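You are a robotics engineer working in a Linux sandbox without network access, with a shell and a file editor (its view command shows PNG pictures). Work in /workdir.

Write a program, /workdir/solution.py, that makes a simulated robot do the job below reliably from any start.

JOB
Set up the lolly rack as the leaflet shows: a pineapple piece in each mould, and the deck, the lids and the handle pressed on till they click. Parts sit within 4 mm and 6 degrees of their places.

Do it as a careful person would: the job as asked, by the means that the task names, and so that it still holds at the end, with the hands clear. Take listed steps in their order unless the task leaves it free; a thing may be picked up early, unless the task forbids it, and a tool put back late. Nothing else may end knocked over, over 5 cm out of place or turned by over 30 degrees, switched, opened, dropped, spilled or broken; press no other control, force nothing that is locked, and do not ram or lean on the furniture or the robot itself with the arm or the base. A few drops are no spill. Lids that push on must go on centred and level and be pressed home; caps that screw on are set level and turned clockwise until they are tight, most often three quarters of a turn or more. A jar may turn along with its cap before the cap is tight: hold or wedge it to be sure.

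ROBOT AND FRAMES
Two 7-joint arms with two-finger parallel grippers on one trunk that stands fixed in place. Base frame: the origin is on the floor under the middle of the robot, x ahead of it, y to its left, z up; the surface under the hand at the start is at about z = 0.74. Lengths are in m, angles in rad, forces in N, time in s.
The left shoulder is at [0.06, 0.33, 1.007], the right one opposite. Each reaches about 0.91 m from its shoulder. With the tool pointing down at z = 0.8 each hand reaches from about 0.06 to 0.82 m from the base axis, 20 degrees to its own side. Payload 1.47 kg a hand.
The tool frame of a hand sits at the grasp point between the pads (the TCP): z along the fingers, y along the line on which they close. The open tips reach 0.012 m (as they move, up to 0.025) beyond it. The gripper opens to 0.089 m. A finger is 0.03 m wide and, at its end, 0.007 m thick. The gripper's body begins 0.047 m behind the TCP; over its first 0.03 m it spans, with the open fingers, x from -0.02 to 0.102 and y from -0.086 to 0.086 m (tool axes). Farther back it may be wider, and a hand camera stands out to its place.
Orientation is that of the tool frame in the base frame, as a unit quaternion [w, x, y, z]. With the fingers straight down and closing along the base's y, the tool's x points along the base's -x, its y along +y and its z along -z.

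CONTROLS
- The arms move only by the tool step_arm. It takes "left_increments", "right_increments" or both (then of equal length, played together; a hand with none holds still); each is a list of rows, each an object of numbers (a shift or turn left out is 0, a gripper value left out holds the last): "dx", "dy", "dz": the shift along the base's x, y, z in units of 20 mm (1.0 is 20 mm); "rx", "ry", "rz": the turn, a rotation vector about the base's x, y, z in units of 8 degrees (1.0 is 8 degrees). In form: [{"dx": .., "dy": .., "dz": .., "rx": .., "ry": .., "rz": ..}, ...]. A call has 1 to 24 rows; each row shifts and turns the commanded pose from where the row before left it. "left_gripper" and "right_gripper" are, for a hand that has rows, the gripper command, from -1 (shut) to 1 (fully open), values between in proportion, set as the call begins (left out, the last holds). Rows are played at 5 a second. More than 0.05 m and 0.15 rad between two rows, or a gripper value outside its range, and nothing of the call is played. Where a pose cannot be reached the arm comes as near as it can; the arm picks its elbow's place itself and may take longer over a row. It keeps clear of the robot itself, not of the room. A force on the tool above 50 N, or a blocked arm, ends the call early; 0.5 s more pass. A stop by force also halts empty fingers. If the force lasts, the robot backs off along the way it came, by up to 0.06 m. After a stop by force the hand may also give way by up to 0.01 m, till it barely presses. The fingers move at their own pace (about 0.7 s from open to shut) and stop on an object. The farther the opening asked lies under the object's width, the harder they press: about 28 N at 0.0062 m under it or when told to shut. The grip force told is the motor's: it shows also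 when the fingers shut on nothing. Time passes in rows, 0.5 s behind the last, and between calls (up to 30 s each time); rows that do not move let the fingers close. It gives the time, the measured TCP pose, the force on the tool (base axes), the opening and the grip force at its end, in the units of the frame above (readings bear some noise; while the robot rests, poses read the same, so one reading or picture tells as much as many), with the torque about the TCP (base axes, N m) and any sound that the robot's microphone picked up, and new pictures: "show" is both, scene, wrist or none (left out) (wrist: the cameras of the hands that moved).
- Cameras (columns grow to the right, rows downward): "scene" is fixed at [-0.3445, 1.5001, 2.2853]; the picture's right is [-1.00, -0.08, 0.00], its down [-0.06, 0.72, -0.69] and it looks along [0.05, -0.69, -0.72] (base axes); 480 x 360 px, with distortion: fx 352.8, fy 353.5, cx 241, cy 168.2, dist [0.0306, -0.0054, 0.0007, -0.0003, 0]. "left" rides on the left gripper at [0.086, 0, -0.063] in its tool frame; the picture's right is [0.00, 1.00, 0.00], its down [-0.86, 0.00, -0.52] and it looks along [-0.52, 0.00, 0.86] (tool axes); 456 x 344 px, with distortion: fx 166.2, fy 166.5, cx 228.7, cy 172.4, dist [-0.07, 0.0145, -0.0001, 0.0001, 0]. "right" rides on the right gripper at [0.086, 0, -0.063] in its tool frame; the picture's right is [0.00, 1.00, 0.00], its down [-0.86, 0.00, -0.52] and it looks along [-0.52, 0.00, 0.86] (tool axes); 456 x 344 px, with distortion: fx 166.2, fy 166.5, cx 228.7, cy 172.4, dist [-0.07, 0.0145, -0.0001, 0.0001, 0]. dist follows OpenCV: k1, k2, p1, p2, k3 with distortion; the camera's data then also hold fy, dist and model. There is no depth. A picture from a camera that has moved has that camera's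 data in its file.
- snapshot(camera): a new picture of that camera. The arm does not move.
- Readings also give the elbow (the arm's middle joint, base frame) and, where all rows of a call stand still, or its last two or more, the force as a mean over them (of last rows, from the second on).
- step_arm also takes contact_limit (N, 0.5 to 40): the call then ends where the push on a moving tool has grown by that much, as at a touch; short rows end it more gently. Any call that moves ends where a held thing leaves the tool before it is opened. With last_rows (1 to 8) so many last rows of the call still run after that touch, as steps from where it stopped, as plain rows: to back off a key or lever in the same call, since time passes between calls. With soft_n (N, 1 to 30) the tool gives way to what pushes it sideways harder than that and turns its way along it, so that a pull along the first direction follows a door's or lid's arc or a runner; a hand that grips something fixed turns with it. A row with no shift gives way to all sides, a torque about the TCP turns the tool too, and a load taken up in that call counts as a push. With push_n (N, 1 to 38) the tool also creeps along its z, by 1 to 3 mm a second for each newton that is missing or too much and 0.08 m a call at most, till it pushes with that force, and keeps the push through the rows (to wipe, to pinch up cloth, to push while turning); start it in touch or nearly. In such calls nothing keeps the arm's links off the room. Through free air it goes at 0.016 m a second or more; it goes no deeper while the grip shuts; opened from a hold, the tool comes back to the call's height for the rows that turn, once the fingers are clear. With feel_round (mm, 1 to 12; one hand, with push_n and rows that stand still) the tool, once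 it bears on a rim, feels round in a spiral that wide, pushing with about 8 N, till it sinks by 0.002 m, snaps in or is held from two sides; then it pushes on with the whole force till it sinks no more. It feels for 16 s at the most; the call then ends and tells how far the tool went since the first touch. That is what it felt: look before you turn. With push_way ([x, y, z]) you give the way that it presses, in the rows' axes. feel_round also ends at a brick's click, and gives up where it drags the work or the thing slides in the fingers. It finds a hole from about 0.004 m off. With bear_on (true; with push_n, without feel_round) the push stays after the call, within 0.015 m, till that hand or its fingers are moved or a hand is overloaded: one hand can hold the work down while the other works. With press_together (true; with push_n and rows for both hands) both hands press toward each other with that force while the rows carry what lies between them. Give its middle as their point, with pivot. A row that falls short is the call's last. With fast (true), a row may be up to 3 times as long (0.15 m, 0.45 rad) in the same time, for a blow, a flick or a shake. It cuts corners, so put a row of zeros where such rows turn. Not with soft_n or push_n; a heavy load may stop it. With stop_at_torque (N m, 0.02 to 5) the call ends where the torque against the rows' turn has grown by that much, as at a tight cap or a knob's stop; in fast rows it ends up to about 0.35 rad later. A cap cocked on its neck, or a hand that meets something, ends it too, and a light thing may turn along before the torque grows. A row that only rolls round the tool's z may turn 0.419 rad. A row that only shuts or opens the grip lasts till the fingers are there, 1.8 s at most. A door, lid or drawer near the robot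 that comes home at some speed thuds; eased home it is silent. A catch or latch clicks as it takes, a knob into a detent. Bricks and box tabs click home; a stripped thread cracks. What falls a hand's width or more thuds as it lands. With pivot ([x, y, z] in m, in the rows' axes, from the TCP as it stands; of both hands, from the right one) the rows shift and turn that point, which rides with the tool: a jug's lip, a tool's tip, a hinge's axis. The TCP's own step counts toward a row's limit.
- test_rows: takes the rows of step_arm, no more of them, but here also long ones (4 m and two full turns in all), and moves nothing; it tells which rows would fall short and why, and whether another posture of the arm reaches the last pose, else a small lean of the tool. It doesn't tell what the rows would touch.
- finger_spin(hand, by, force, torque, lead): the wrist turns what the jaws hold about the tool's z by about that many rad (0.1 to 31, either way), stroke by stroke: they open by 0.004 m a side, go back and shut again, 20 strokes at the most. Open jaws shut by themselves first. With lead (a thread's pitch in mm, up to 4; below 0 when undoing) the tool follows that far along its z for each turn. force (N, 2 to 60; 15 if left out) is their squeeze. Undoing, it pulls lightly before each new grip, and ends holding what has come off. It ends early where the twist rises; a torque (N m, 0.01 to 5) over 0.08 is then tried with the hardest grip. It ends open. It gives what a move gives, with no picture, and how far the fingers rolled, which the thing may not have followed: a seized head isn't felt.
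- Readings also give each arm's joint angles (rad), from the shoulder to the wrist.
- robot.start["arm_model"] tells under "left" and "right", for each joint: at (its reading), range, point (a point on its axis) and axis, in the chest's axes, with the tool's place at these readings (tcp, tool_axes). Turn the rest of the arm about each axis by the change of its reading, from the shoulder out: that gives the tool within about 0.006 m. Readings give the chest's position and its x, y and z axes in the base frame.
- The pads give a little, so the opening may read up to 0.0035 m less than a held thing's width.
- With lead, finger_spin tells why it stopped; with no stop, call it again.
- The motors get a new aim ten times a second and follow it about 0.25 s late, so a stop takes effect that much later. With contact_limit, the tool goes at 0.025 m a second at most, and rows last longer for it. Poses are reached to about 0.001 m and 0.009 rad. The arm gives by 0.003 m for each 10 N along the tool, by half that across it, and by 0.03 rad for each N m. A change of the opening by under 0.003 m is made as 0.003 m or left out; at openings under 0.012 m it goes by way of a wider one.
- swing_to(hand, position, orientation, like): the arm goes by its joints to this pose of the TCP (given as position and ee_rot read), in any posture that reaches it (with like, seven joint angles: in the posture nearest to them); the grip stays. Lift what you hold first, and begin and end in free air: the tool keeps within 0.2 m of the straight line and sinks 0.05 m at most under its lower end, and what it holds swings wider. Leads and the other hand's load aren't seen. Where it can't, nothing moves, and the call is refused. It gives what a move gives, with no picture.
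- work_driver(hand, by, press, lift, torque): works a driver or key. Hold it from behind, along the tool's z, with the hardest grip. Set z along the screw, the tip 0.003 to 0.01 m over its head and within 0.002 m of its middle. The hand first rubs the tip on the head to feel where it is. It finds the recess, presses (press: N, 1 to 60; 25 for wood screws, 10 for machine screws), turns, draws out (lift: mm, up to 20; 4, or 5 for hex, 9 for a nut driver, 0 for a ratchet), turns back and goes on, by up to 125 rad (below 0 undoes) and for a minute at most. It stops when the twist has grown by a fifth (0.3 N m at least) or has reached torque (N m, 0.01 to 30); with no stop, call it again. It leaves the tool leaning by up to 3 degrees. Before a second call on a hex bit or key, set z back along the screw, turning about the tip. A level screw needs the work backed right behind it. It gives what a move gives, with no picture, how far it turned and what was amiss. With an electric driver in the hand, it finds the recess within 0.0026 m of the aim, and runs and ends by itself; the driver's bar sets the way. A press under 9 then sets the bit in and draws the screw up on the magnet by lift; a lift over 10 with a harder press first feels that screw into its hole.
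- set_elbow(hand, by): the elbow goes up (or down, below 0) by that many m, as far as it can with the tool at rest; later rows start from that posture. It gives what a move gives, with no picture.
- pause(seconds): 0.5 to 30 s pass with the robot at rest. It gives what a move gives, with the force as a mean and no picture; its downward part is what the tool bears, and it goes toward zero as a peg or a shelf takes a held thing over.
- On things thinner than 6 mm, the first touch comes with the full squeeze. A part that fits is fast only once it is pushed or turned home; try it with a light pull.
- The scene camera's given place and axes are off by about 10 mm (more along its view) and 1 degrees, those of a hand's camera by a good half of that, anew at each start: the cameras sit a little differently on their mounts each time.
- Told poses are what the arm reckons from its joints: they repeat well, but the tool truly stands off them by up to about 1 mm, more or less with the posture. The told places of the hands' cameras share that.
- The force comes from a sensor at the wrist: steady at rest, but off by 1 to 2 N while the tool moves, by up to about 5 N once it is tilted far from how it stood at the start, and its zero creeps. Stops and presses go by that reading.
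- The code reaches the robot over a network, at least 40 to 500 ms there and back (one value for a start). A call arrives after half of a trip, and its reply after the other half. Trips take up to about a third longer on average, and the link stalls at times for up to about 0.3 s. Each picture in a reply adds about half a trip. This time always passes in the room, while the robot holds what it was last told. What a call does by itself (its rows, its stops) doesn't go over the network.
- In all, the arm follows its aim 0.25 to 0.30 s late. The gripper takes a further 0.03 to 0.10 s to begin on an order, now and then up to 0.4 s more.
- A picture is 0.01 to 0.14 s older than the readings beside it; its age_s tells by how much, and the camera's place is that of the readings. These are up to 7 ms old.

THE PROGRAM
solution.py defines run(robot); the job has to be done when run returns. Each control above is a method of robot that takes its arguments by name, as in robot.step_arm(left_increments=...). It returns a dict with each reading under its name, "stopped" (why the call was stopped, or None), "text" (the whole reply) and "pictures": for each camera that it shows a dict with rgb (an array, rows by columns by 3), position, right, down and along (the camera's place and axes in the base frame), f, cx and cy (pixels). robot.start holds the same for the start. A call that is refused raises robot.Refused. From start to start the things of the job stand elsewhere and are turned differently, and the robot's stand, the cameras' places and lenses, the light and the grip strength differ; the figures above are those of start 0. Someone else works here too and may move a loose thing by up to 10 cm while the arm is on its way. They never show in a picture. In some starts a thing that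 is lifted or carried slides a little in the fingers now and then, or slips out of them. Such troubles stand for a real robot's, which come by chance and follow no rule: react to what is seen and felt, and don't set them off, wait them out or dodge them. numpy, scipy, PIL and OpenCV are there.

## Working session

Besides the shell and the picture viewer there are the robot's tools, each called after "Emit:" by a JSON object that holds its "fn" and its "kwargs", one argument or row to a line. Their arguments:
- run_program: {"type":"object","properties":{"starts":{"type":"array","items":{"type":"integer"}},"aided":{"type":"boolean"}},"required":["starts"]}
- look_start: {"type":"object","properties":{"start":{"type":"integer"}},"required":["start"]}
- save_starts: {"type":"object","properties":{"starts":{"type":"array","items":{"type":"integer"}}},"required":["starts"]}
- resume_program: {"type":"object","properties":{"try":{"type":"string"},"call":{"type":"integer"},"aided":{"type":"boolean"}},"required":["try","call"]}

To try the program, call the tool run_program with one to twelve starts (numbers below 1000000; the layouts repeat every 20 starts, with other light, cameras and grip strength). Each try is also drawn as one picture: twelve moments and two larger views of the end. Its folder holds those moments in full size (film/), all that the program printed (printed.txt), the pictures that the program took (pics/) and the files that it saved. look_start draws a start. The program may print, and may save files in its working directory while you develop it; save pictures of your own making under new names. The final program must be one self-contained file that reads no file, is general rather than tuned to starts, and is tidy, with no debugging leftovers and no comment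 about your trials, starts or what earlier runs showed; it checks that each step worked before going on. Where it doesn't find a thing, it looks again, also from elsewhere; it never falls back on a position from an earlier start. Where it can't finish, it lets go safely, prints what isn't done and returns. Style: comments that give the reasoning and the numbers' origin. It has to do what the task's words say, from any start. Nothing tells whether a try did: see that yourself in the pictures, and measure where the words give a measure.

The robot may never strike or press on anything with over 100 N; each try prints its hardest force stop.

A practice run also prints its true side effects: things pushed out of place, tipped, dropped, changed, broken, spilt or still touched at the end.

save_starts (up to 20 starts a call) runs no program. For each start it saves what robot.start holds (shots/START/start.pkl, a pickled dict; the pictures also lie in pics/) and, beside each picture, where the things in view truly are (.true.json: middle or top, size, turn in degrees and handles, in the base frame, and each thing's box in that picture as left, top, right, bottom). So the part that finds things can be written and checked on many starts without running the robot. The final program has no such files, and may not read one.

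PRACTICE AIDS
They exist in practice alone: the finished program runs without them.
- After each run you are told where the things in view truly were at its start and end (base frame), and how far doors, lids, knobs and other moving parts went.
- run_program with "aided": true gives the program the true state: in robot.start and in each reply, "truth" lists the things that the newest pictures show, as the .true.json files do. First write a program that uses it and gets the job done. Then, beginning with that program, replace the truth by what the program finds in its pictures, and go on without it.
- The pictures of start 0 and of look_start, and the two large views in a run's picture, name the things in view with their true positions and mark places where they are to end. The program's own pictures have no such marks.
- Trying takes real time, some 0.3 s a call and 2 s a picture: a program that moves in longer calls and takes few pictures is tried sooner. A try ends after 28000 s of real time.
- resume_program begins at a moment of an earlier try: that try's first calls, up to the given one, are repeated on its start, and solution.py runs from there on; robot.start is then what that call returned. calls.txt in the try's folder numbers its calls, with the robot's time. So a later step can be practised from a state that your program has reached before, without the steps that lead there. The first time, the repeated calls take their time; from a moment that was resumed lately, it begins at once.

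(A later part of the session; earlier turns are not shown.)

```bash
cd /workdir && cat src/f_grasp.py; cat ed.py build.sh ck.py; cat t33.py
```

```text
# ------------------------------------------------------------------------------------------------
# Choosing grasps
# ------------------------------------------------------------------------------------------------

class Grips:
    """Tool poses, in a part's frame, that pinch the part where it is `width` wide. A loose part
    turns square to the closing pads, which gives the poses `held`. With a FINAL grip the part can be
    put in its place, with a FIRM one passed to the other hand, with a WEAK one only laid down again."""

    def __init__(self, part, kind, width, opening, poses, held, costs):
        self.part, self.kind, self.width, self.opening = part, kind, width, opening
        self.poses, self.held, self.costs = np.array(poses), np.array(held), np.array(costs)


FINAL, FIRM, WEAK = 'final', 'firm', 'weak'


def add_grips(part, kind, points, closing, way, angles, width, depth, spare, cost=0.0, skews=(0,)):
    """Grips on two faces (sizes in mm): the fingertips go `depth` past each of the points, coming
    along `way` turned about the closing axis by each of the angles. Those for a part that lies
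    badly are also tried off centre, from its other side, and askew."""
    width, opening, poses, held, costs = width * MM, (width + 2 * spare) * MM, [], [], []
    for (rank, point), angle, off, skew, y in product(enumerate(np.atleast_2d(points)), angles,
                                                      (0,) if kind == FINAL else (0, -7, 7), skews, (closing, -closing)):
        z = turn(closing * angle * DEG) @ way
        x = np.cross(y, z)
        pinch, back = frame((point + off * x) * MM, np.c_[x, y, z]), tip_reach(width) - depth * MM
        for twin in [np.eye(4)] if kind == FINAL else [np.eye(4), HALF_TURN]:
            held.append(backed(twin @ pinch, back))
            poses.append(backed(twin @ pinch @ frame(axes=turn(X * skew * DEG)), back))
            costs.append(cost + 0.15 * rank ** 2 + (abs(off) + abs(skew)) / 20 + (angle / (58 if kind == FINAL else 100)) ** 2)
    free = np.min([clearance(backed(np.array(poses), by), gripper_boxes(opening), part.boxes) for by in (0, 0.02)] +
                  [clearance(held, gripper_boxes(width + 0.003), part.boxes)], 0) > 0.001
    part.grips.append(Grips(part, kind, width, opening, *(np.array(values)[free] for values in (poses, held, costs))))


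TILTS, STICK = range(-60, 61, 10), [(0, 0, -30), (0, 0, -42)]
add_grips(DECK, FINAL, (0, 0, 21), Y, -Z, (0,), 8, 15.5, 12)
add_grips(MOULD, FINAL, (0, 0, -1), Y, -Z, TILTS, 32, 12, 5)
add_grips(MOULD, FINAL, (0, 0, -1), X, -Z, TILTS, 54, 12, 6, cost=1.5)
for across, size in ((Y, 32), (X, 54)):
    add_grips(MOULD, WEAK, [(0, 0, -3), (0, 0, -9)], across, -Z, (35, 45, 55, 62, 90, 110, 130), size, 7, 6, cost=0.5)
add_grips(PIECE, FINAL, (0, 0, 16), X, -Z, (0,), 24, 11, 7)
add_grips(PIECE, FINAL, (0, 0, 12), X, -Z, (-30, -15, 15, 30), 24, 4, 7, cost=0.5)
add_grips(PIECE, FINAL, (0, 0, 16), Y, -Z, (0,), 16, 11, 4, cost=1.5)
add_grips(PIECE, FINAL, (0, 0, 12), Y, -Z, (-30, -15, 15, 30), 16, 4, 4, cost=2)
add_grips(LID, FINAL, [(0, 0, 15), (0, 0, 22), (0, 0, 28)], Y, -Z, TILTS, 10, 8, 7)
add_grips(LID, FIRM, (0, 0, 1.5), X, Y, range(-80, 81, 10), 58, 9, 6)
add_grips(LID, WEAK, STICK, X, Y, range(-60, 91, 15), 12, 5, 6, cost=1)
add_grips(LID, FIRM, STICK, Y, X, range(-90, 61, 15), 2.5, 8, 7, cost=1)
add_grips(LID, FIRM, (-8, 0, 1.5), Y, X, range(-45, 46, 15), 36, 6, 6, cost=1)
add_grips(LID, FIRM, [(0, -12, -1.5), (14, -12, -1.5), (-14, -12, -1.5)], Z, Y, (0, -15, 15), 9, 5.5, 5, cost=1.2, skews=(0, -16, 16))
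add_grips(LID, FIRM, (-20, 0, -1.5), Z, X, range(-45, 46, 15), 9, 3, 5, cost=1.2)
add_grips(HANDLE, FINAL, (0, 0, 95), Y, -Z, TILTS, 15, 9, 10)
add_grips(HANDLE, FIRM, [(68, 0, 95), (-68, 0, 95)], Z, Y, (0,), 7.2, 3, 10, skews=(0, -16, 16))
# The rack is slid by an end wall of the bare base, or by a socket of the deck once that is on.
add_grips(BASE, WEAK, [(112, -20, 54), (112, 20, 54)], X, -Z, (-30, -15, 0, 15, 30), 11.4, 14, 8)
add_grips(BASE, WEAK, (112, 0, 71), Y, -Z, (-15, 0, 15), 21, 7, 4)
# How far each part is lifted straight out of its place, and lowered straight into the rack.
DECK.rise, MOULD.rise, PIECE.rise, LID.rise, HANDLE.rise = 0.04, 0.1, 0.03, 0.065, 0.045
CLEAR = 0.08 * Z        # after a slanting way out, this brings a part above whatever it lay under


def coming_room(poses, opening, obstacles):
    """The room, up to 8 mm, that the open gripper has on its way in. It has to come from above."""
    room = np.where(poses[:, 2, 2] < -0.3, 0.008, -1)
    for by in (0, 0.012, 0.028, HOVER):
        some = room > -0.01
        room[some] = np.minimum(room[some], clearance(backed(poses[some], by), gripper_boxes(opening), obstacles + [TABLE_BOX], 0.008))
    return room


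def efforts(hand, poses, grips, obstacles, outs):
    """What it costs a hand to pinch or let go at these poses and to carry the part along each of
    the `outs` and on upwards; infinite where it cannot. Less than 8 mm of room cost more and more."""
    coming, costs = coming_room(poses, grips.opening, obstacles), np.full((len(outs), len(poses)), np.inf)
    for cost, out in zip(costs, outs):
        room = coming.copy()
        for shift in (0 * out, 0.25 * out, 0.6 * out, out, out + CLEAR / 2, out + CLEAR):
            free = room > 0.001
            room[free] = np.minimum(room[free], clearance(frame(shift) @ poses[free], gripper_boxes(grips.width), obstacles, 0.008))
        free = room > 0.001
        if free.any():
            ends = np.vstack([poses[free], backed(poses[free], HOVER), frame(out + CLEAR * out[:2].any()) @ poses[free]])
            strain = hand.arm.solve(ends)[1].reshape(3, -1).max(0)
            cost[free] = np.where(strain < 0.97, 1.5 * strain ** 2 + 2 * (1 - room[free] / 0.008) ** 2, np.inf)
    return costs


def ways_out(thing, obstacles):
    """Straight up if nothing lies over the thing, or if it stands in a hole (and so within another
    thing's box); else the slanting ways that bring it out from under what is over it."""
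    def free(out):
        shifts = np.vstack([np.linspace(0 * out, out, 9), np.linspace(out, out + CLEAR, 9)])
        room = clearance([shifted(thing.pose, shift) for shift in shifts], thing.part.boxes, obstacles)
        return room.min() > min(room[0], 0.004) - 0.002

    up = Z * thing.part.rise
    if free(up) or tilt_of(thing.pose) < 10 * DEG and clearance(thing.pose, thing.part.boxes, obstacles) < -0.005:
        return [up]
    slants = (turn(Z * yaw * DEG) @ turn(X * lean * DEG) @ Z * length
              for lean, length in ((35, 0.065), (60, 0.06), (75, 0.07)) for yaw in range(0, 360, 30))
    return [out for out in slants if free(out)]


def pinches(points, tips, axes):
    """What pads with their tips at these places would pinch of a cloud of points: the two touches in
    the tool's axes, and by how much they fail to hold. Rubber holds where the line between the
    touches is within 20 degrees of the pads' own, and the touches are not on a slope at a pad's rim."""
    local, rows = (points - tips[:, None]) @ axes, np.arange(len(tips))
    inside = np.minimum(0.016 - np.abs(local[..., 0]), 0.015 - np.abs(local[..., 2] + 0.015))      # a pad is 32 x 30 mm
    a, b, low, high = (local[rows, np.where(inside > margin, side * local[..., 1], -1).argmax(1)]
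                       for margin in (0.005, -0.002) for side in (-1, 1))
    faults = np.maximum(np.hypot(*(b - a).T[::2]) - 0.35 * (b - a)[:, 1] - 0.002, 0)
    faults += np.maximum((high - low - b + a)[:, 1] - 0.004, 0) + (inside.max(1) <= 0.005) + ((b - a)[:, 1] < 0.002)
    return low, high, faults


def makeshift_grips(hand, thing, obstacles):
    """For a thing that lies where none of its grips can get at it: random pinches are bred till they
    hold, if possible near the thing's middle, with the hand free and in reach."""
    chance, points = np.random.default_rng(len(obstacles)), apply(thing.pose, MOULD.wall if thing.part is MOULD else thing.part.points)

    def judge(tips, axes):
        low, high, faults = pinches(points, tips, axes)
        widths = np.clip((high - low)[:, 1], 0, OPEN)
        poses = np.tile(np.eye(4), (len(tips), 1, 1))
        poses[:, :3, :3] = axes
        poses[:, :3, 3] = tips + axes[..., 1] * (low + high)[:, 1:2] / 2 - axes[..., 2] * tip_reach(widths)[:, None]
        openings, room = 0.004 * np.ceil(widths / 0.004 + 1.5), np.full(len(tips), -1.0)
        for opening in np.unique(openings[(faults < 0.03) & (openings < OPEN)]):
            some = (faults < 0.03) & (openings == opening)
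            own = np.min([clearance(backed(poses[some], by), gripper_boxes(opening), thing.boxes) for by in (0, 0.012, 0.028)], 0)
            room[some] = np.minimum(coming_room(poses[some], opening, obstacles), 0.005 + 3 * np.minimum(own, 0))
        strain = np.maximum(hand.arm.solve(poses)[1], hand.arm.solve(backed(poses, HOVER))[1])
        levers = np.linalg.norm(tips + (axes @ (low + high)[..., None])[..., 0] / 2 - points.mean(0), axis=1)
        return 3 * faults - room + 0.05 * np.maximum(strain - 0.8, 0) + 0.05 * levers, faults, levers, poses, widths, openings

    tips = chance.choice(points, 3000) + chance.normal(size=(3000, 3)) * 0.005
    axes = random_axes(chance, 3000)
    axes[axes[:, 2, 2] > 0] *= (1, -1, -1)
    tips, axes, _ = breed(lambda *pose: judge(*pose)[0], tips, axes, 0.003, 0.1, [(500, 12), (100, 28)])
    return [Grips(thing.part, WEAK, width, opening, [inv(thing.pose) @ pose], [inv(thing.pose) @ pose], [1.5 + 30 * lever])
            for cost, fault, lever, pose, width, opening in zip(*judge(tips, axes)) if cost < 0.002 and fault < 0.0005]


class Grasp:
    """One of a set of grips for one hand, with what it costs to use it."""

    def __init__(self, hand, grips, k, cost, thing=None, out=None):
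        self.hand, self.grips, self.thing, self.out = hand, grips, thing, out
        self.pose, self.held, self.cost = grips.poses[k], grips.held[k], grips.costs[k] + cost
        self.doubts = 0         # how often the part has turned out not to be held as thought


def cheapest(options):
    return sorted((option for option in options if np.isfinite(option.cost)), key=lambda option: option.cost)


def takings(hand, thing, obstacles, choice):
    """The grasps, out of a choice of grips, by which a hand can take a thing from where it is."""
    found, outs = [], ways_out(thing, obstacles)
    for grips in choice if outs else []:
        costs = efforts(hand, thing.pose @ grips.poses, grips, obstacles, outs)
        found += [Grasp(hand, grips, k, costs[j, k], thing, outs[j]) for k, j in enumerate(costs.argmin(0))]
    return cheapest(found)


def leavings(hand, part, grips, poses, goals, obstacles):
    """For each of these poses of the tool on a part, the cost of putting the part at each goal."""
    poses = (np.array(goals) @ poses[:, None]).reshape(-1, 4, 4)
    return efforts(hand, poses, grips, obstacles, [Z * part.rise]).reshape(-1, len(goals))


def final_grasps(hand, part, goals, obstacles):
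    """The grasps with which a hand can put a part at one of the goals."""
    return cheapest(Grasp(hand, grips, k, cost) for grips in part.grips if grips.kind == FINAL
                    for k, cost in enumerate(leavings(hand, part, grips, grips.poses, goals, obstacles).min(1)))


class Meeting:
    def __init__(self, grasp, pose, cost):
        self.grasp, self.pose, self.cost = grasp, pose, cost


MEETING_TURNS = [(turn(Z * yaw * DEG) @ turn(X * swing * DEG) @ turn(-Y * lean * DEG), (abs(yaw) + abs(swing) + lean) / 150)
                 for yaw in (0, -30, 30) for swing in (0, -20, 20) for lean in (0, 25)]


def meetings(part, giving, takings, over, obstacles):
    """Ways to pass a part on to one of the other hand's grasps. The hands meet in a V, each from its
    own side, low over a point well inside the table, so that what slips does not fall far."""
    taken, given = np.array([grasp.held for grasp in takings]).reshape(-1, 4, 4), giving.held
    room = np.full(len(taken), 0.015)
    for grips in {grasp.grips for grasp in takings}:
        some = np.array([grasp.grips is grips for grasp in takings])
        for by in (0, 0.02, HOVER):
            coming = clearance(backed(taken[some], by), gripper_boxes(grips.opening), placed(given, gripper_boxes(giving.grips.width)))
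            going = clearance(taken[some], gripper_boxes(grips.width), placed(backed(given, by), gripper_boxes(giving.grips.opening)))
            room[some] = np.min([room[some], coming, going], 0)
    first_costs = np.array([grasp.cost for grasp in takings]) + np.where(room > 0.004, 3 * (1 - room / 0.015) ** 2, np.inf)
    places, found = over + lattice((0, -0.07), (0, 0.1, 0.2), (0.19, 0.25)), []
    for rank, j in enumerate(np.argsort(first_costs)[:16]):
        if np.isinf(first_costs[j]) or found and rank >= 4:
            break
        down, across = unit(given[:3, 2] + taken[j, :3, 2] + 1e-3 * given[:3, 0]), given[:3, 2] - taken[j, :3, 2]
        upright = Rotation.align_vectors([Y * takings[j].hand.side, -Z], [unit(across), down])[0].as_matrix()
        poses = np.array([frame(place, axes @ upright) for axes, _ in MEETING_TURNS for place in places])
        costs = np.add.outer([cost for _, cost in MEETING_TURNS], 4 * np.linalg.norm(places - over, axis=1)).ravel()
        costs += np.where(clearance(poses, part.boxes, obstacles) > 0.025, first_costs[j], np.inf)
        for grasp in (giving, takings[j]):
            strain = grasp.hand.arm.solve(backed(poses @ grasp.held, HOVER / 2))[1]
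            free = clearance(poses @ grasp.held, gripper_boxes(grasp.grips.opening), obstacles) > 0.025
            costs += np.where(free & (strain < 0.8), 2 * strain ** 2, np.inf)
        found += [Meeting(takings[j], poses[k], costs[k]) for k in np.argsort(costs)[:3]]
    return cheapest(found)
def sub(f,a,b,n=1):
    f='/workdir/src/'+f; s=open(f).read(); assert s.count(a)==n,(f,a,s.count(a)); open(f,'w').write(s.replace(a,b))
def span(f,a,b,new):
    f='/workdir/src/'+f; s=open(f).read(); assert s.count(a)==1,(f,a,s.count(a)); i=s.index(a); j=s.index(b,i) if b else len(s); open(f,'w').write(s[:i]+new+s[j:])
#!/bin/bash
# build.sh -> final solution ; build.sh dev [x.py] -> with logging (+ extra code) ; build.sh resume RUN CALL [x.py]
cd /workdir
if [ "$1" = dev ]; then cat src/[a-y]_*.py $2 > solution.py
elif [ "$1" = resume ]; then cat src/[a-y]_*.py $4 > solution.py
  python -c "import pickle;print('RESUME = (%d, %r)'%($3,pickle.load(open('runs/$2/notes.pkl','rb'))['checks'][$3]))" >> solution.py
else cat src/[a-x]_*.py > solution.py; fi
python -m py_compile solution.py && wc -l solution.py
# offline: job=load(run, call) rebuilds the Job of a checkpoint (hands at their aims)
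from dev import *
import builtins
exec(compile(open('/workdir/src/y_dev.py').read().split('def _trace')[0].replace('def print(','def _print('),'y','exec'))
def load(run,call=None):
    n=int(run.split('start')[1])%20
    class R:
        start=pickle.load(open(f'/workdir/shots/{n}/start.pkl','rb')); Refused=KeyError
    job=Job(R); C=pickle.load(open(f'/workdir/runs/{run}/notes.pkl','rb'))['checks']
    _load(job,C[call if call else max(C)])
    for h in job.hands: h.pose=h.aim; h.reaches=lambda p:True
    return job
from ck import *
exec(open('m10.py').read())
import sys
for r,c,ids,pt,true,show in (('022_start18',229,range(46,50),(.595,.294,.8),(.494,.242,.76),0),('022_start1',277,range(55,59),(.642,.226,.8),(.628,.23,.87),0)):
    C=pickle.load(open(f'runs/{r}/notes.pkl','rb'))['checks'];job=load(r,min(k for k in C if k>=c))
    V=runviews(r,ids)
    for v in V: v.hide(job.screens())
    L=locate_moulds(V,np.array(pt),.2,job.screens(),10)
    print(r,[(round(s,2),int(np.linalg.norm(apply(P,-.0425*Z)-true)*1000)) for s,P in L])
    if r.endswith('18'):
        allv=runviews(r,range(46,400));mid=np.array(true)
        for v in allv: v.depth=None
        near=sorted([v for v in allv if (abs(v.project(mid[None])[0]-(228,150))<(150,90)).all()],key=lambda v:np.linalg.norm(v.pose[:3,3]-mid))[:9:3]
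        for v in near: v.hide(job.screens())
        L=locate_moulds(V+near,np.array((.467,.217,.765)),.04,job.screens(),3);print('  close',[round(np.linalg.norm(v.pose[:3,3]-mid),2) for v in near],[(round(s,2),pp(P),int(np.linalg.norm(apply(P,-.0425*Z)-true)*1000)) for s,P in L])
```

```bash
cd /workdir && cat lg.sh tk.py tr2.sh; grep -n "CHECKPOINT" runs/022_start10/log.txt | awk '{print $NF}' | tr '\n' ' '; echo; python tk.py 022_start10 300 360 | cut -c1-200 | tail -25
```

```text
#!/bin/bash
# lg.sh RUN from to [width] : log lines between two call numbers
awk -v a=$2 -v b=$3 '{c=$2; sub(/^c/,"",c); if($1 ~ /^\[v/ && c+0>=a && c+0<=b) print}' runs/$1/log.txt | grep -v "'press'\]" | sed 's/ [0-9]*s\] */] /; s/ hand would fall short//; s/ (1 is at the shoulder)//; s/another posture of the arm reaches the last pose/alt/; s/row [0-9, ]* (row/(row/' | cut -c1-${4:-170}
import pickle,sys,numpy as np
from scipy.spatial.transform import Rotation as R
np.set_printoptions(precision=1,suppress=True,linewidth=170)
for c,h,p,q,e,j,f,g in pickle.load(open(f'runs/{sys.argv[1]}/notes.pkl','rb'))['track']:
    if int(sys.argv[2])<=c<=int(sys.argv[3]):
        M=R.from_quat(q[1:]+q[:1]).as_matrix();print(c,h,np.array(p)*1000,'z',(M[:,2]*100).round(),'y',(M[:,1]*100).round(),'F',f,'gap',g,'elb',e)
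#!/bin/bash
# tr2.sh RUN : drops, seeks and troubles, repeats folded
grep -E "PRINT|DROP|SEEK" runs/$1/log.txt | grep -v "slipped" | sed 's/\[v[0-9]* //; s/ [0-9]*s\] / /; s/PRINT //; s/starting over: //; s/looking on elsewhere: /L: /; s/ cannot be brought to look at.*/ no look/; s/pineapple //; s/: stopped in row.*/ stop/; s/ calls.*//' | cut -c1-100 | awk '{k=$0; sub(/^[^ ]* /,"",k); if(k==p){c++}else{if(c>1)printf(" x%d",c); if(NR>1)printf(" | "); printf("%s",$0); c=1}; p=k} END{if(c>1)printf(" x%d",c); printf("\n")}' | cut -c1-${2:-1500}
87 120 125 190 238 281 330 345 349 350 351 352 353 354 355 356 357 358 359 360 361 362 363 364 
320 right [619.8 109.4 961.7] z [ 43.  26. -86.] y [ 82. -51.  26.] F [0.1, -0.5, -0.7] gap 0.0888 elb [0.1538, -0.1441, 1.2201]
321 right [604.5 128.  961.6] z [ 59.  -1. -81.] y [  1. 100.  -0.] F [0.2, 0.0, -0.3] gap 0.0888 elb [0.1511, -0.139, 1.216]
322 right [606.4 130.  962.4] z [ 59.  -0. -81.] y [ -0. 100.  -0.] F [0.1, -0.2, -0.4] gap 0.0888 elb [0.1531, -0.1379, 1.2151]
325 right [539.9 125.6 928.8] z [ 71. -40. -58.] y [ 51. -28.  81.] F [0.1, 0.0, -0.3] gap 0.0888 elb [0.0491, -0.052, 1.113]
328 right [650.3 -61.7 957.7] z [ -7.  30. -95.] y [ 25. -92. -30.] F [0.2, 0.1, -0.4] gap 0.0888 elb [0.2449, -0.1889, 1.193]
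329 right [649.1 -61.5 956.8] z [ -9.  30. -95.] y [ 25. -92. -32.] F [0.3, 0.2, -0.4] gap 0.0888 elb [0.2472, -0.19, 1.1918]
331 right [649.1 -61.4 956.9] z [ -8.  30. -95.] y [ 25. -92. -31.] F [0.3, -0.1, -0.6] gap 0.0888 elb [0.2472, -0.19, 1.1918]
333 right [603.3  26.2 928.9] z [ -1.  81. -59.] y [  0. -59. -81.] F [0.1, 0.0, -0.4] gap 0.0888 elb [0.2131, -0.2032, 1.2282]
336 right [554.5  91.8 928.8] z [ 78. -21. -59.] y [ 57. -15.  81.] F [0.2, 0.0, -0.5] gap 0.0888 elb [0.011, -0.0569, 1.1139]
339 right [610.5  23.9 928.4] z [ 70.  40. -59.] y [51. 29. 81.] F [0.2, 0.0, -0.5] gap 0.0888 elb [0.1759, -0.216, 1.256]
344 right [598.4  77.6 989. ] z [ 41.  52. -74.] y [  6. -83. -55.] F [0.1, -0.1, -0.5] gap 0.0888 elb [0.2221, -0.1321, 1.1602]
345 right [597.5  78.6 990.1] z [ 41.  53. -74.] y [  6. -83. -55.] F [0.2, -0.1, -0.7] gap 0.0888 elb [0.221, -0.132, 1.1601]
346 right [597.5  78.7 990. ] z [ 41.  53. -74.] y [  6. -83. -55.] F [0.3, -0.2, -0.8] gap 0.0888 elb [0.221, -0.132, 1.1601]
348 right [603.   27.1 927.4] z [  0.  81. -58.] y [ -0. -58. -81.] F [-0.1, 0.0, -0.8] gap 0.0888 elb [0.3289, -0.22, 1.073]
350 right [603.   27.1 927.3] z [  0.  81. -59.] y [ -0. -59. -81.] F [0.0, 0.1, -0.6] gap 0.0888 elb [0.3279, -0.2199, 1.073]
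351 right [603.   27.1 927.3] z [  0.  81. -59.] y [ -0. -59. -81.] F [-0.1, 0.1, -0.6] gap 0.0888 elb [0.3279, -0.2199, 1.073]
352 right [603.   27.1 927.3] z [  0.  81. -59.] y [ -0. -59. -81.] F [-0.1, 0.0, -0.6] gap 0.0888 elb [0.3279, -0.2199, 1.073]
353 right [603.   27.1 927.3] z [  0.  81. -59.] y [ -0. -59. -81.] F [-0.3, 0.1, -0.7] gap 0.0888 elb [0.3279, -0.2199, 1.073]
354 right [603.   27.1 927.4] z [  0.  81. -59.] y [ -0. -59. -81.] F [-0.2, 0.1, -0.8] gap 0.0888 elb [0.3279, -0.2199, 1.073]
355 right [603.   27.1 927.3] z [  0.  81. -59.] y [ -0. -59. -81.] F [-0.2, 0.2, -0.9] gap 0.0888 elb [0.3279, -0.2199, 1.073]
356 right [603.   27.1 927.3] z [  0.  81. -59.] y [ -0. -59. -81.] F [-0.2, 0.2, -0.7] gap 0.0888 elb [0.3279, -0.2199, 1.073]
357 right [603.   27.1 927.3] z [  0.  81. -59.] y [ -0. -59. -81.] F [0.0, 0.1, -0.9] gap 0.0888 elb [0.3279, -0.2199, 1.073]
358 right [603.   27.1 927.3] z [  0.  81. -59.] y [ -0. -59. -81.] F [0.0, 0.1, -0.8] gap 0.0888 elb [0.3279, -0.2199, 1.073]
359 right [603.   27.1 927.4] z [  0.  81. -59.] y [ -0. -59. -81.] F [-0.2, 0.2, -0.8] gap 0.0888 elb [0.3279, -0.2199, 1.073]
360 right [603.   27.1 927.3] z [  0.  81. -59.] y [ -0. -59. -81.] F [-0.2, -0.1, -1.0] gap 0.0888 elb [0.3279, -0.2199, 1.073]
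```

```bash
cd /workdir && for s in 1 2 5 6 10 18; do echo == $s; grep -E "DROP|SEEK|PRINT" runs/022_start$s/log.txt | cut -c1-140 | uniq -f3 | head -22; done
```

```text
== 1
[v26 c119 228s] DROP deck (616.2 322.7 899.8 y-91.5 t0.5)
[v26 c122 232s] PRINT starting over: the deck slipped from the left hand
[v30 c136 251s] SEEK deck 0 -> 1 of 1 calls 14
[v41 c197 359s] SEEK mould 0 -> 6 of 6 calls 16
[v54 c277 517s] DROP mould (641.7 226.0 979.6 y-91.6 t0.2)
[v54 c280 520s] PRINT starting over: the mould slipped from the left hand
[v111 c464 854s] SEEK mould 1 -> 2 of 2 calls 184
[v114 c482 893s] PRINT starting over: no mould is to be had
[v124 c515 956s] SEEK mould 0 -> 1 of 1 calls 33
[v124 c515 956s] PRINT starting over: no mould is to be had
[v134 c548 1019s] SEEK mould 0 -> 1 of 1 calls 33
[v134 c548 1019s] PRINT starting over: no mould is to be had
[v141 c572 1070s] SEEK mould 0 -> 1 of 1 calls 24
[v141 c572 1070s] PRINT starting over: no mould is to be had
[v151 c604 1131s] SEEK mould 0 -> 1 of 1 calls 32
[v151 c604 1131s] PRINT starting over: no mould is to be had
[v168 c660 1244s] SEEK mould 0 -> 1 of 1 calls 56
[v168 c660 1244s] PRINT starting over: no mould is to be had
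[v175 c682 1293s] SEEK mould 0 -> 1 of 1 calls 22
[v175 c682 1293s] PRINT starting over: no mould is to be had
[v182 c705 1340s] SEEK mould 0 -> 1 of 1 calls 23
[v182 c705 1340s] PRINT starting over: no mould is to be had
== 2
[v26 c115 219s] DROP deck (543.0 398.8 899.8 y-91.7 t0.4)
[v26 c118 223s] PRINT starting over: the deck slipped from the left hand
[v30 c131 243s] SEEK deck 0 -> 1 of 1 calls 13
[v41 c194 346s] SEEK mould 0 -> 6 of 6 calls 16
[v42 c202 361s] DROP mould (816.4 437.9 896.6 y-145.0 t0.3)
[v42 c205 365s] PRINT starting over: the mould slipped from the left hand
[v49 c228 404s] SEEK mould 5 -> 6 of 6 calls 23
[v64 c316 580s] PRINT starting over: no mould is to be had
[v74 c354 665s] SEEK mould 0 -> 1 of 1 calls 38
[v74 c354 665s] PRINT starting over: no mould is to be had
[v81 c376 710s] SEEK mould 0 -> 1 of 1 calls 22
[v81 c376 710s] PRINT starting over: no mould is to be had
[v88 c397 750s] SEEK mould 0 -> 1 of 1 calls 21
[v88 c397 750s] PRINT starting over: no mould is to be had
[v95 c419 786s] SEEK mould 0 -> 1 of 1 calls 22
[v95 c419 786s] PRINT starting over: no mould is to be had
[v102 c442 830s] SEEK mould 0 -> 1 of 1 calls 23
[v102 c442 830s] PRINT starting over: no mould is to be had
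[v109 c466 884s] SEEK mould 0 -> 1 of 1 calls 24
[v109 c466 884s] PRINT starting over: no mould is to be had
[v130 c533 1013s] SEEK mould 0 -> 1 of 1 calls 67
[v130 c533 1013s] PRINT starting over: no mould is to be had
== 5
[v26 c118 211s] DROP deck (534.8 525.2 812.9 y-88.2 t0.5)
[v26 c121 214s] PRINT starting over: the deck slipped from the left hand
[v30 c137 238s] SEEK deck 0 -> 1 of 1 calls 16
[v41 c201 348s] SEEK mould 0 -> 6 of 6 calls 16
[v51 c266 474s] DROP mould (618.8 298.3 957.3 y-87.6 t0.5)
[v51 c269 477s] PRINT starting over: the mould slipped from the left hand
[v55 c283 492s] SEEK mould 2 -> 3 of 3 calls 14
[v68 c351 606s] SEEK pineapple piece 0 -> 6 of 6 calls 14
[v69 c361 622s] DROP pineapple piece (553.6 288.9 898.1 y-84.1 t0.3)
[v69 c364 625s] PRINT starting over: the pineapple piece slipped from the left hand
[v102 c526 866s] SEEK lid 2 -> 6 of 6 calls 56
[v106 c563 929s] DROP lid (593.5 174.3 915.2 y-88.1 t1.0)
[v106 c566 932s] PRINT starting over: the lid slipped from the left hand
[v139 c679 1084s] SEEK lid 4 -> 5 of 5 calls 113
[v147 c745 1200s] PRINT starting over: the lid caught on an edge
[v154 c905 1284s] PRINT looking on elsewhere: the right camera cannot be brought to look at [ 0.56 -0.27  0.76]
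[v161 c987 1329s] SEEK lid 1 -> 2 of 2 calls 170
[v165 c1119 1371s] PRINT looking on elsewhere: the right camera cannot be brought to look at [ 0.56 -0.27  0.76]
[v172 c1151 1409s] SEEK lid 1 -> 2 of 2 calls 115
[v176 c1282 1451s] PRINT looking on elsewhere: the right camera cannot be brought to look at [ 0.56 -0.27  0.76]
[v183 c1321 1489s] SEEK lid 1 -> 2 of 2 calls 121
[v187 c1459 1533s] PRINT looking on elsewhere: the right camera cannot be brought to look at [ 0.56 -0.27  0.76]
== 6
[v26 c121 252s] DROP deck (580.8 230.3 899.1 y-87.2 t0.3)
[v26 c124 256s] PRINT starting over: the deck slipped from the left hand
[v33 c150 299s] SEEK deck 0 -> 1 of 1 calls 26
[v44 c209 408s] SEEK mould 0 -> 6 of 6 calls 15
[v54 c272 547s] DROP mould (588.0 332.0 981.4 y-87.7 t0.3)
[v54 c275 552s] PRINT starting over: the mould slipped from the left hand
[v61 c298 595s] SEEK mould 2 -> 3 of 3 calls 23
[v71 c359 727s] SEEK mould 0 -> 1 of 1 calls 13
[v78 c390 787s] SEEK pineapple piece 0 -> 6 of 6 calls 13
[v82 c420 846s] DROP pineapple piece (441.0 129.7 902.0 y-92.4 t0.3)
[v82 c423 851s] PRINT starting over: the pineapple piece slipped from the left hand
[v95 c481 939s] SEEK pineapple piece 4 -> 5 of 5 calls 58
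[v108 c571 1124s] PRINT starting over: the pineapple piece is not where it was
[v125 c623 1196s] SEEK pineapple piece 0 -> 1 of 1 calls 48
[v126 c627 1207s] PRINT starting over: the pineapple piece is not where it was
[v134 c652 1244s] SEEK pineapple piece 0 -> 1 of 1 calls 21
[v135 c682 1296s] PRINT starting over: the left hand did not get hold of the pineapple piece
[v148 c727 1376s] SEEK pineapple piece 0 -> 1 of 1 calls 45
[v149 c736 1399s] PRINT starting over: the left hand did not get there: stopped in row 3 (left hand): the force on the tool changed by as mu
[v165 c785 1471s] SEEK pineapple piece 0 -> 1 of 1 calls 49
[v166 c789 1481s] PRINT starting over: the pineapple piece is not where it was
[v195 c895 1646s] SEEK pineapple piece 0 -> 1 of 1 calls 106
== 10
[v26 c122 208s] DROP deck (659.6 139.8 860.0 y-90.0 t0.3)
[v26 c125 212s] PRINT starting over: the deck slipped from the left hand
[v33 c148 237s] SEEK deck 0 -> 1 of 1 calls 23
[v45 c190 309s] PRINT starting over: the rack is not to be found
[v84 c345 568s] PRINT starting over: the right hand did not get there: out of reach
[v85 c349 577s] PRINT starting over: the right camera cannot be brought to look at [0.66 0.12 0.75]
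[v85 c365 729s] PRINT FAILED deck the deck could not be put in
[v85 c365 729s] PRINT Given up: the deck could not be put in.
[v85 c365 729s] PRINT the right hand finds no free way
[v85 c365 729s] PRINT Not in place: 1 x deck, 6 x mould, 6 x pineapple piece, 6 x lid, 1 x handle.
== 18
[v26 c118 252s] DROP deck (529.8 499.2 871.0 y-89.9 t0.4)
[v26 c121 256s] PRINT starting over: the deck slipped from the left hand
[v30 c137 287s] SEEK deck 0 -> 1 of 1 calls 16
[v41 c201 418s] SEEK mould 0 -> 6 of 6 calls 16
[v45 c229 483s] DROP mould (595.5 293.8 974.7 y-91.6 t2.3)
[v45 c232 488s] PRINT starting over: the mould slipped from the left hand
[v72 c319 664s] SEEK mould 4 -> 5 of 5 calls 87
[v81 c373 789s] PRINT starting over: no mould is to be had
[v91 c406 862s] SEEK mould 0 -> 2 of 2 calls 33
[v94 c424 904s] PRINT starting over: no mould is to be had
[v122 c518 1106s] SEEK mould 0 -> 1 of 1 calls 94
[v122 c518 1106s] PRINT starting over: no mould is to be had
[v161 c646 1388s] SEEK mould 0 -> 1 of 1 calls 128
[v161 c646 1388s] PRINT starting over: no mould is to be had
[v175 c692 1492s] SEEK mould 0 -> 1 of 1 calls 46
[v175 c692 1492s] PRINT starting over: no mould is to be had
[v182 c714 1545s] SEEK mould 0 -> 1 of 1 calls 22
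[v182 c714 1545s] PRINT starting over: no mould is to be had
[v189 c738 1610s] SEEK mould 0 -> 1 of 1 calls 24
[v189 c738 1610s] PRINT starting over: no mould is to be had
[v200 c774 1691s] SEEK mould 0 -> 1 of 1 calls 36
[v200 c774 1691s] PRINT starting over: no mould is to be had
```

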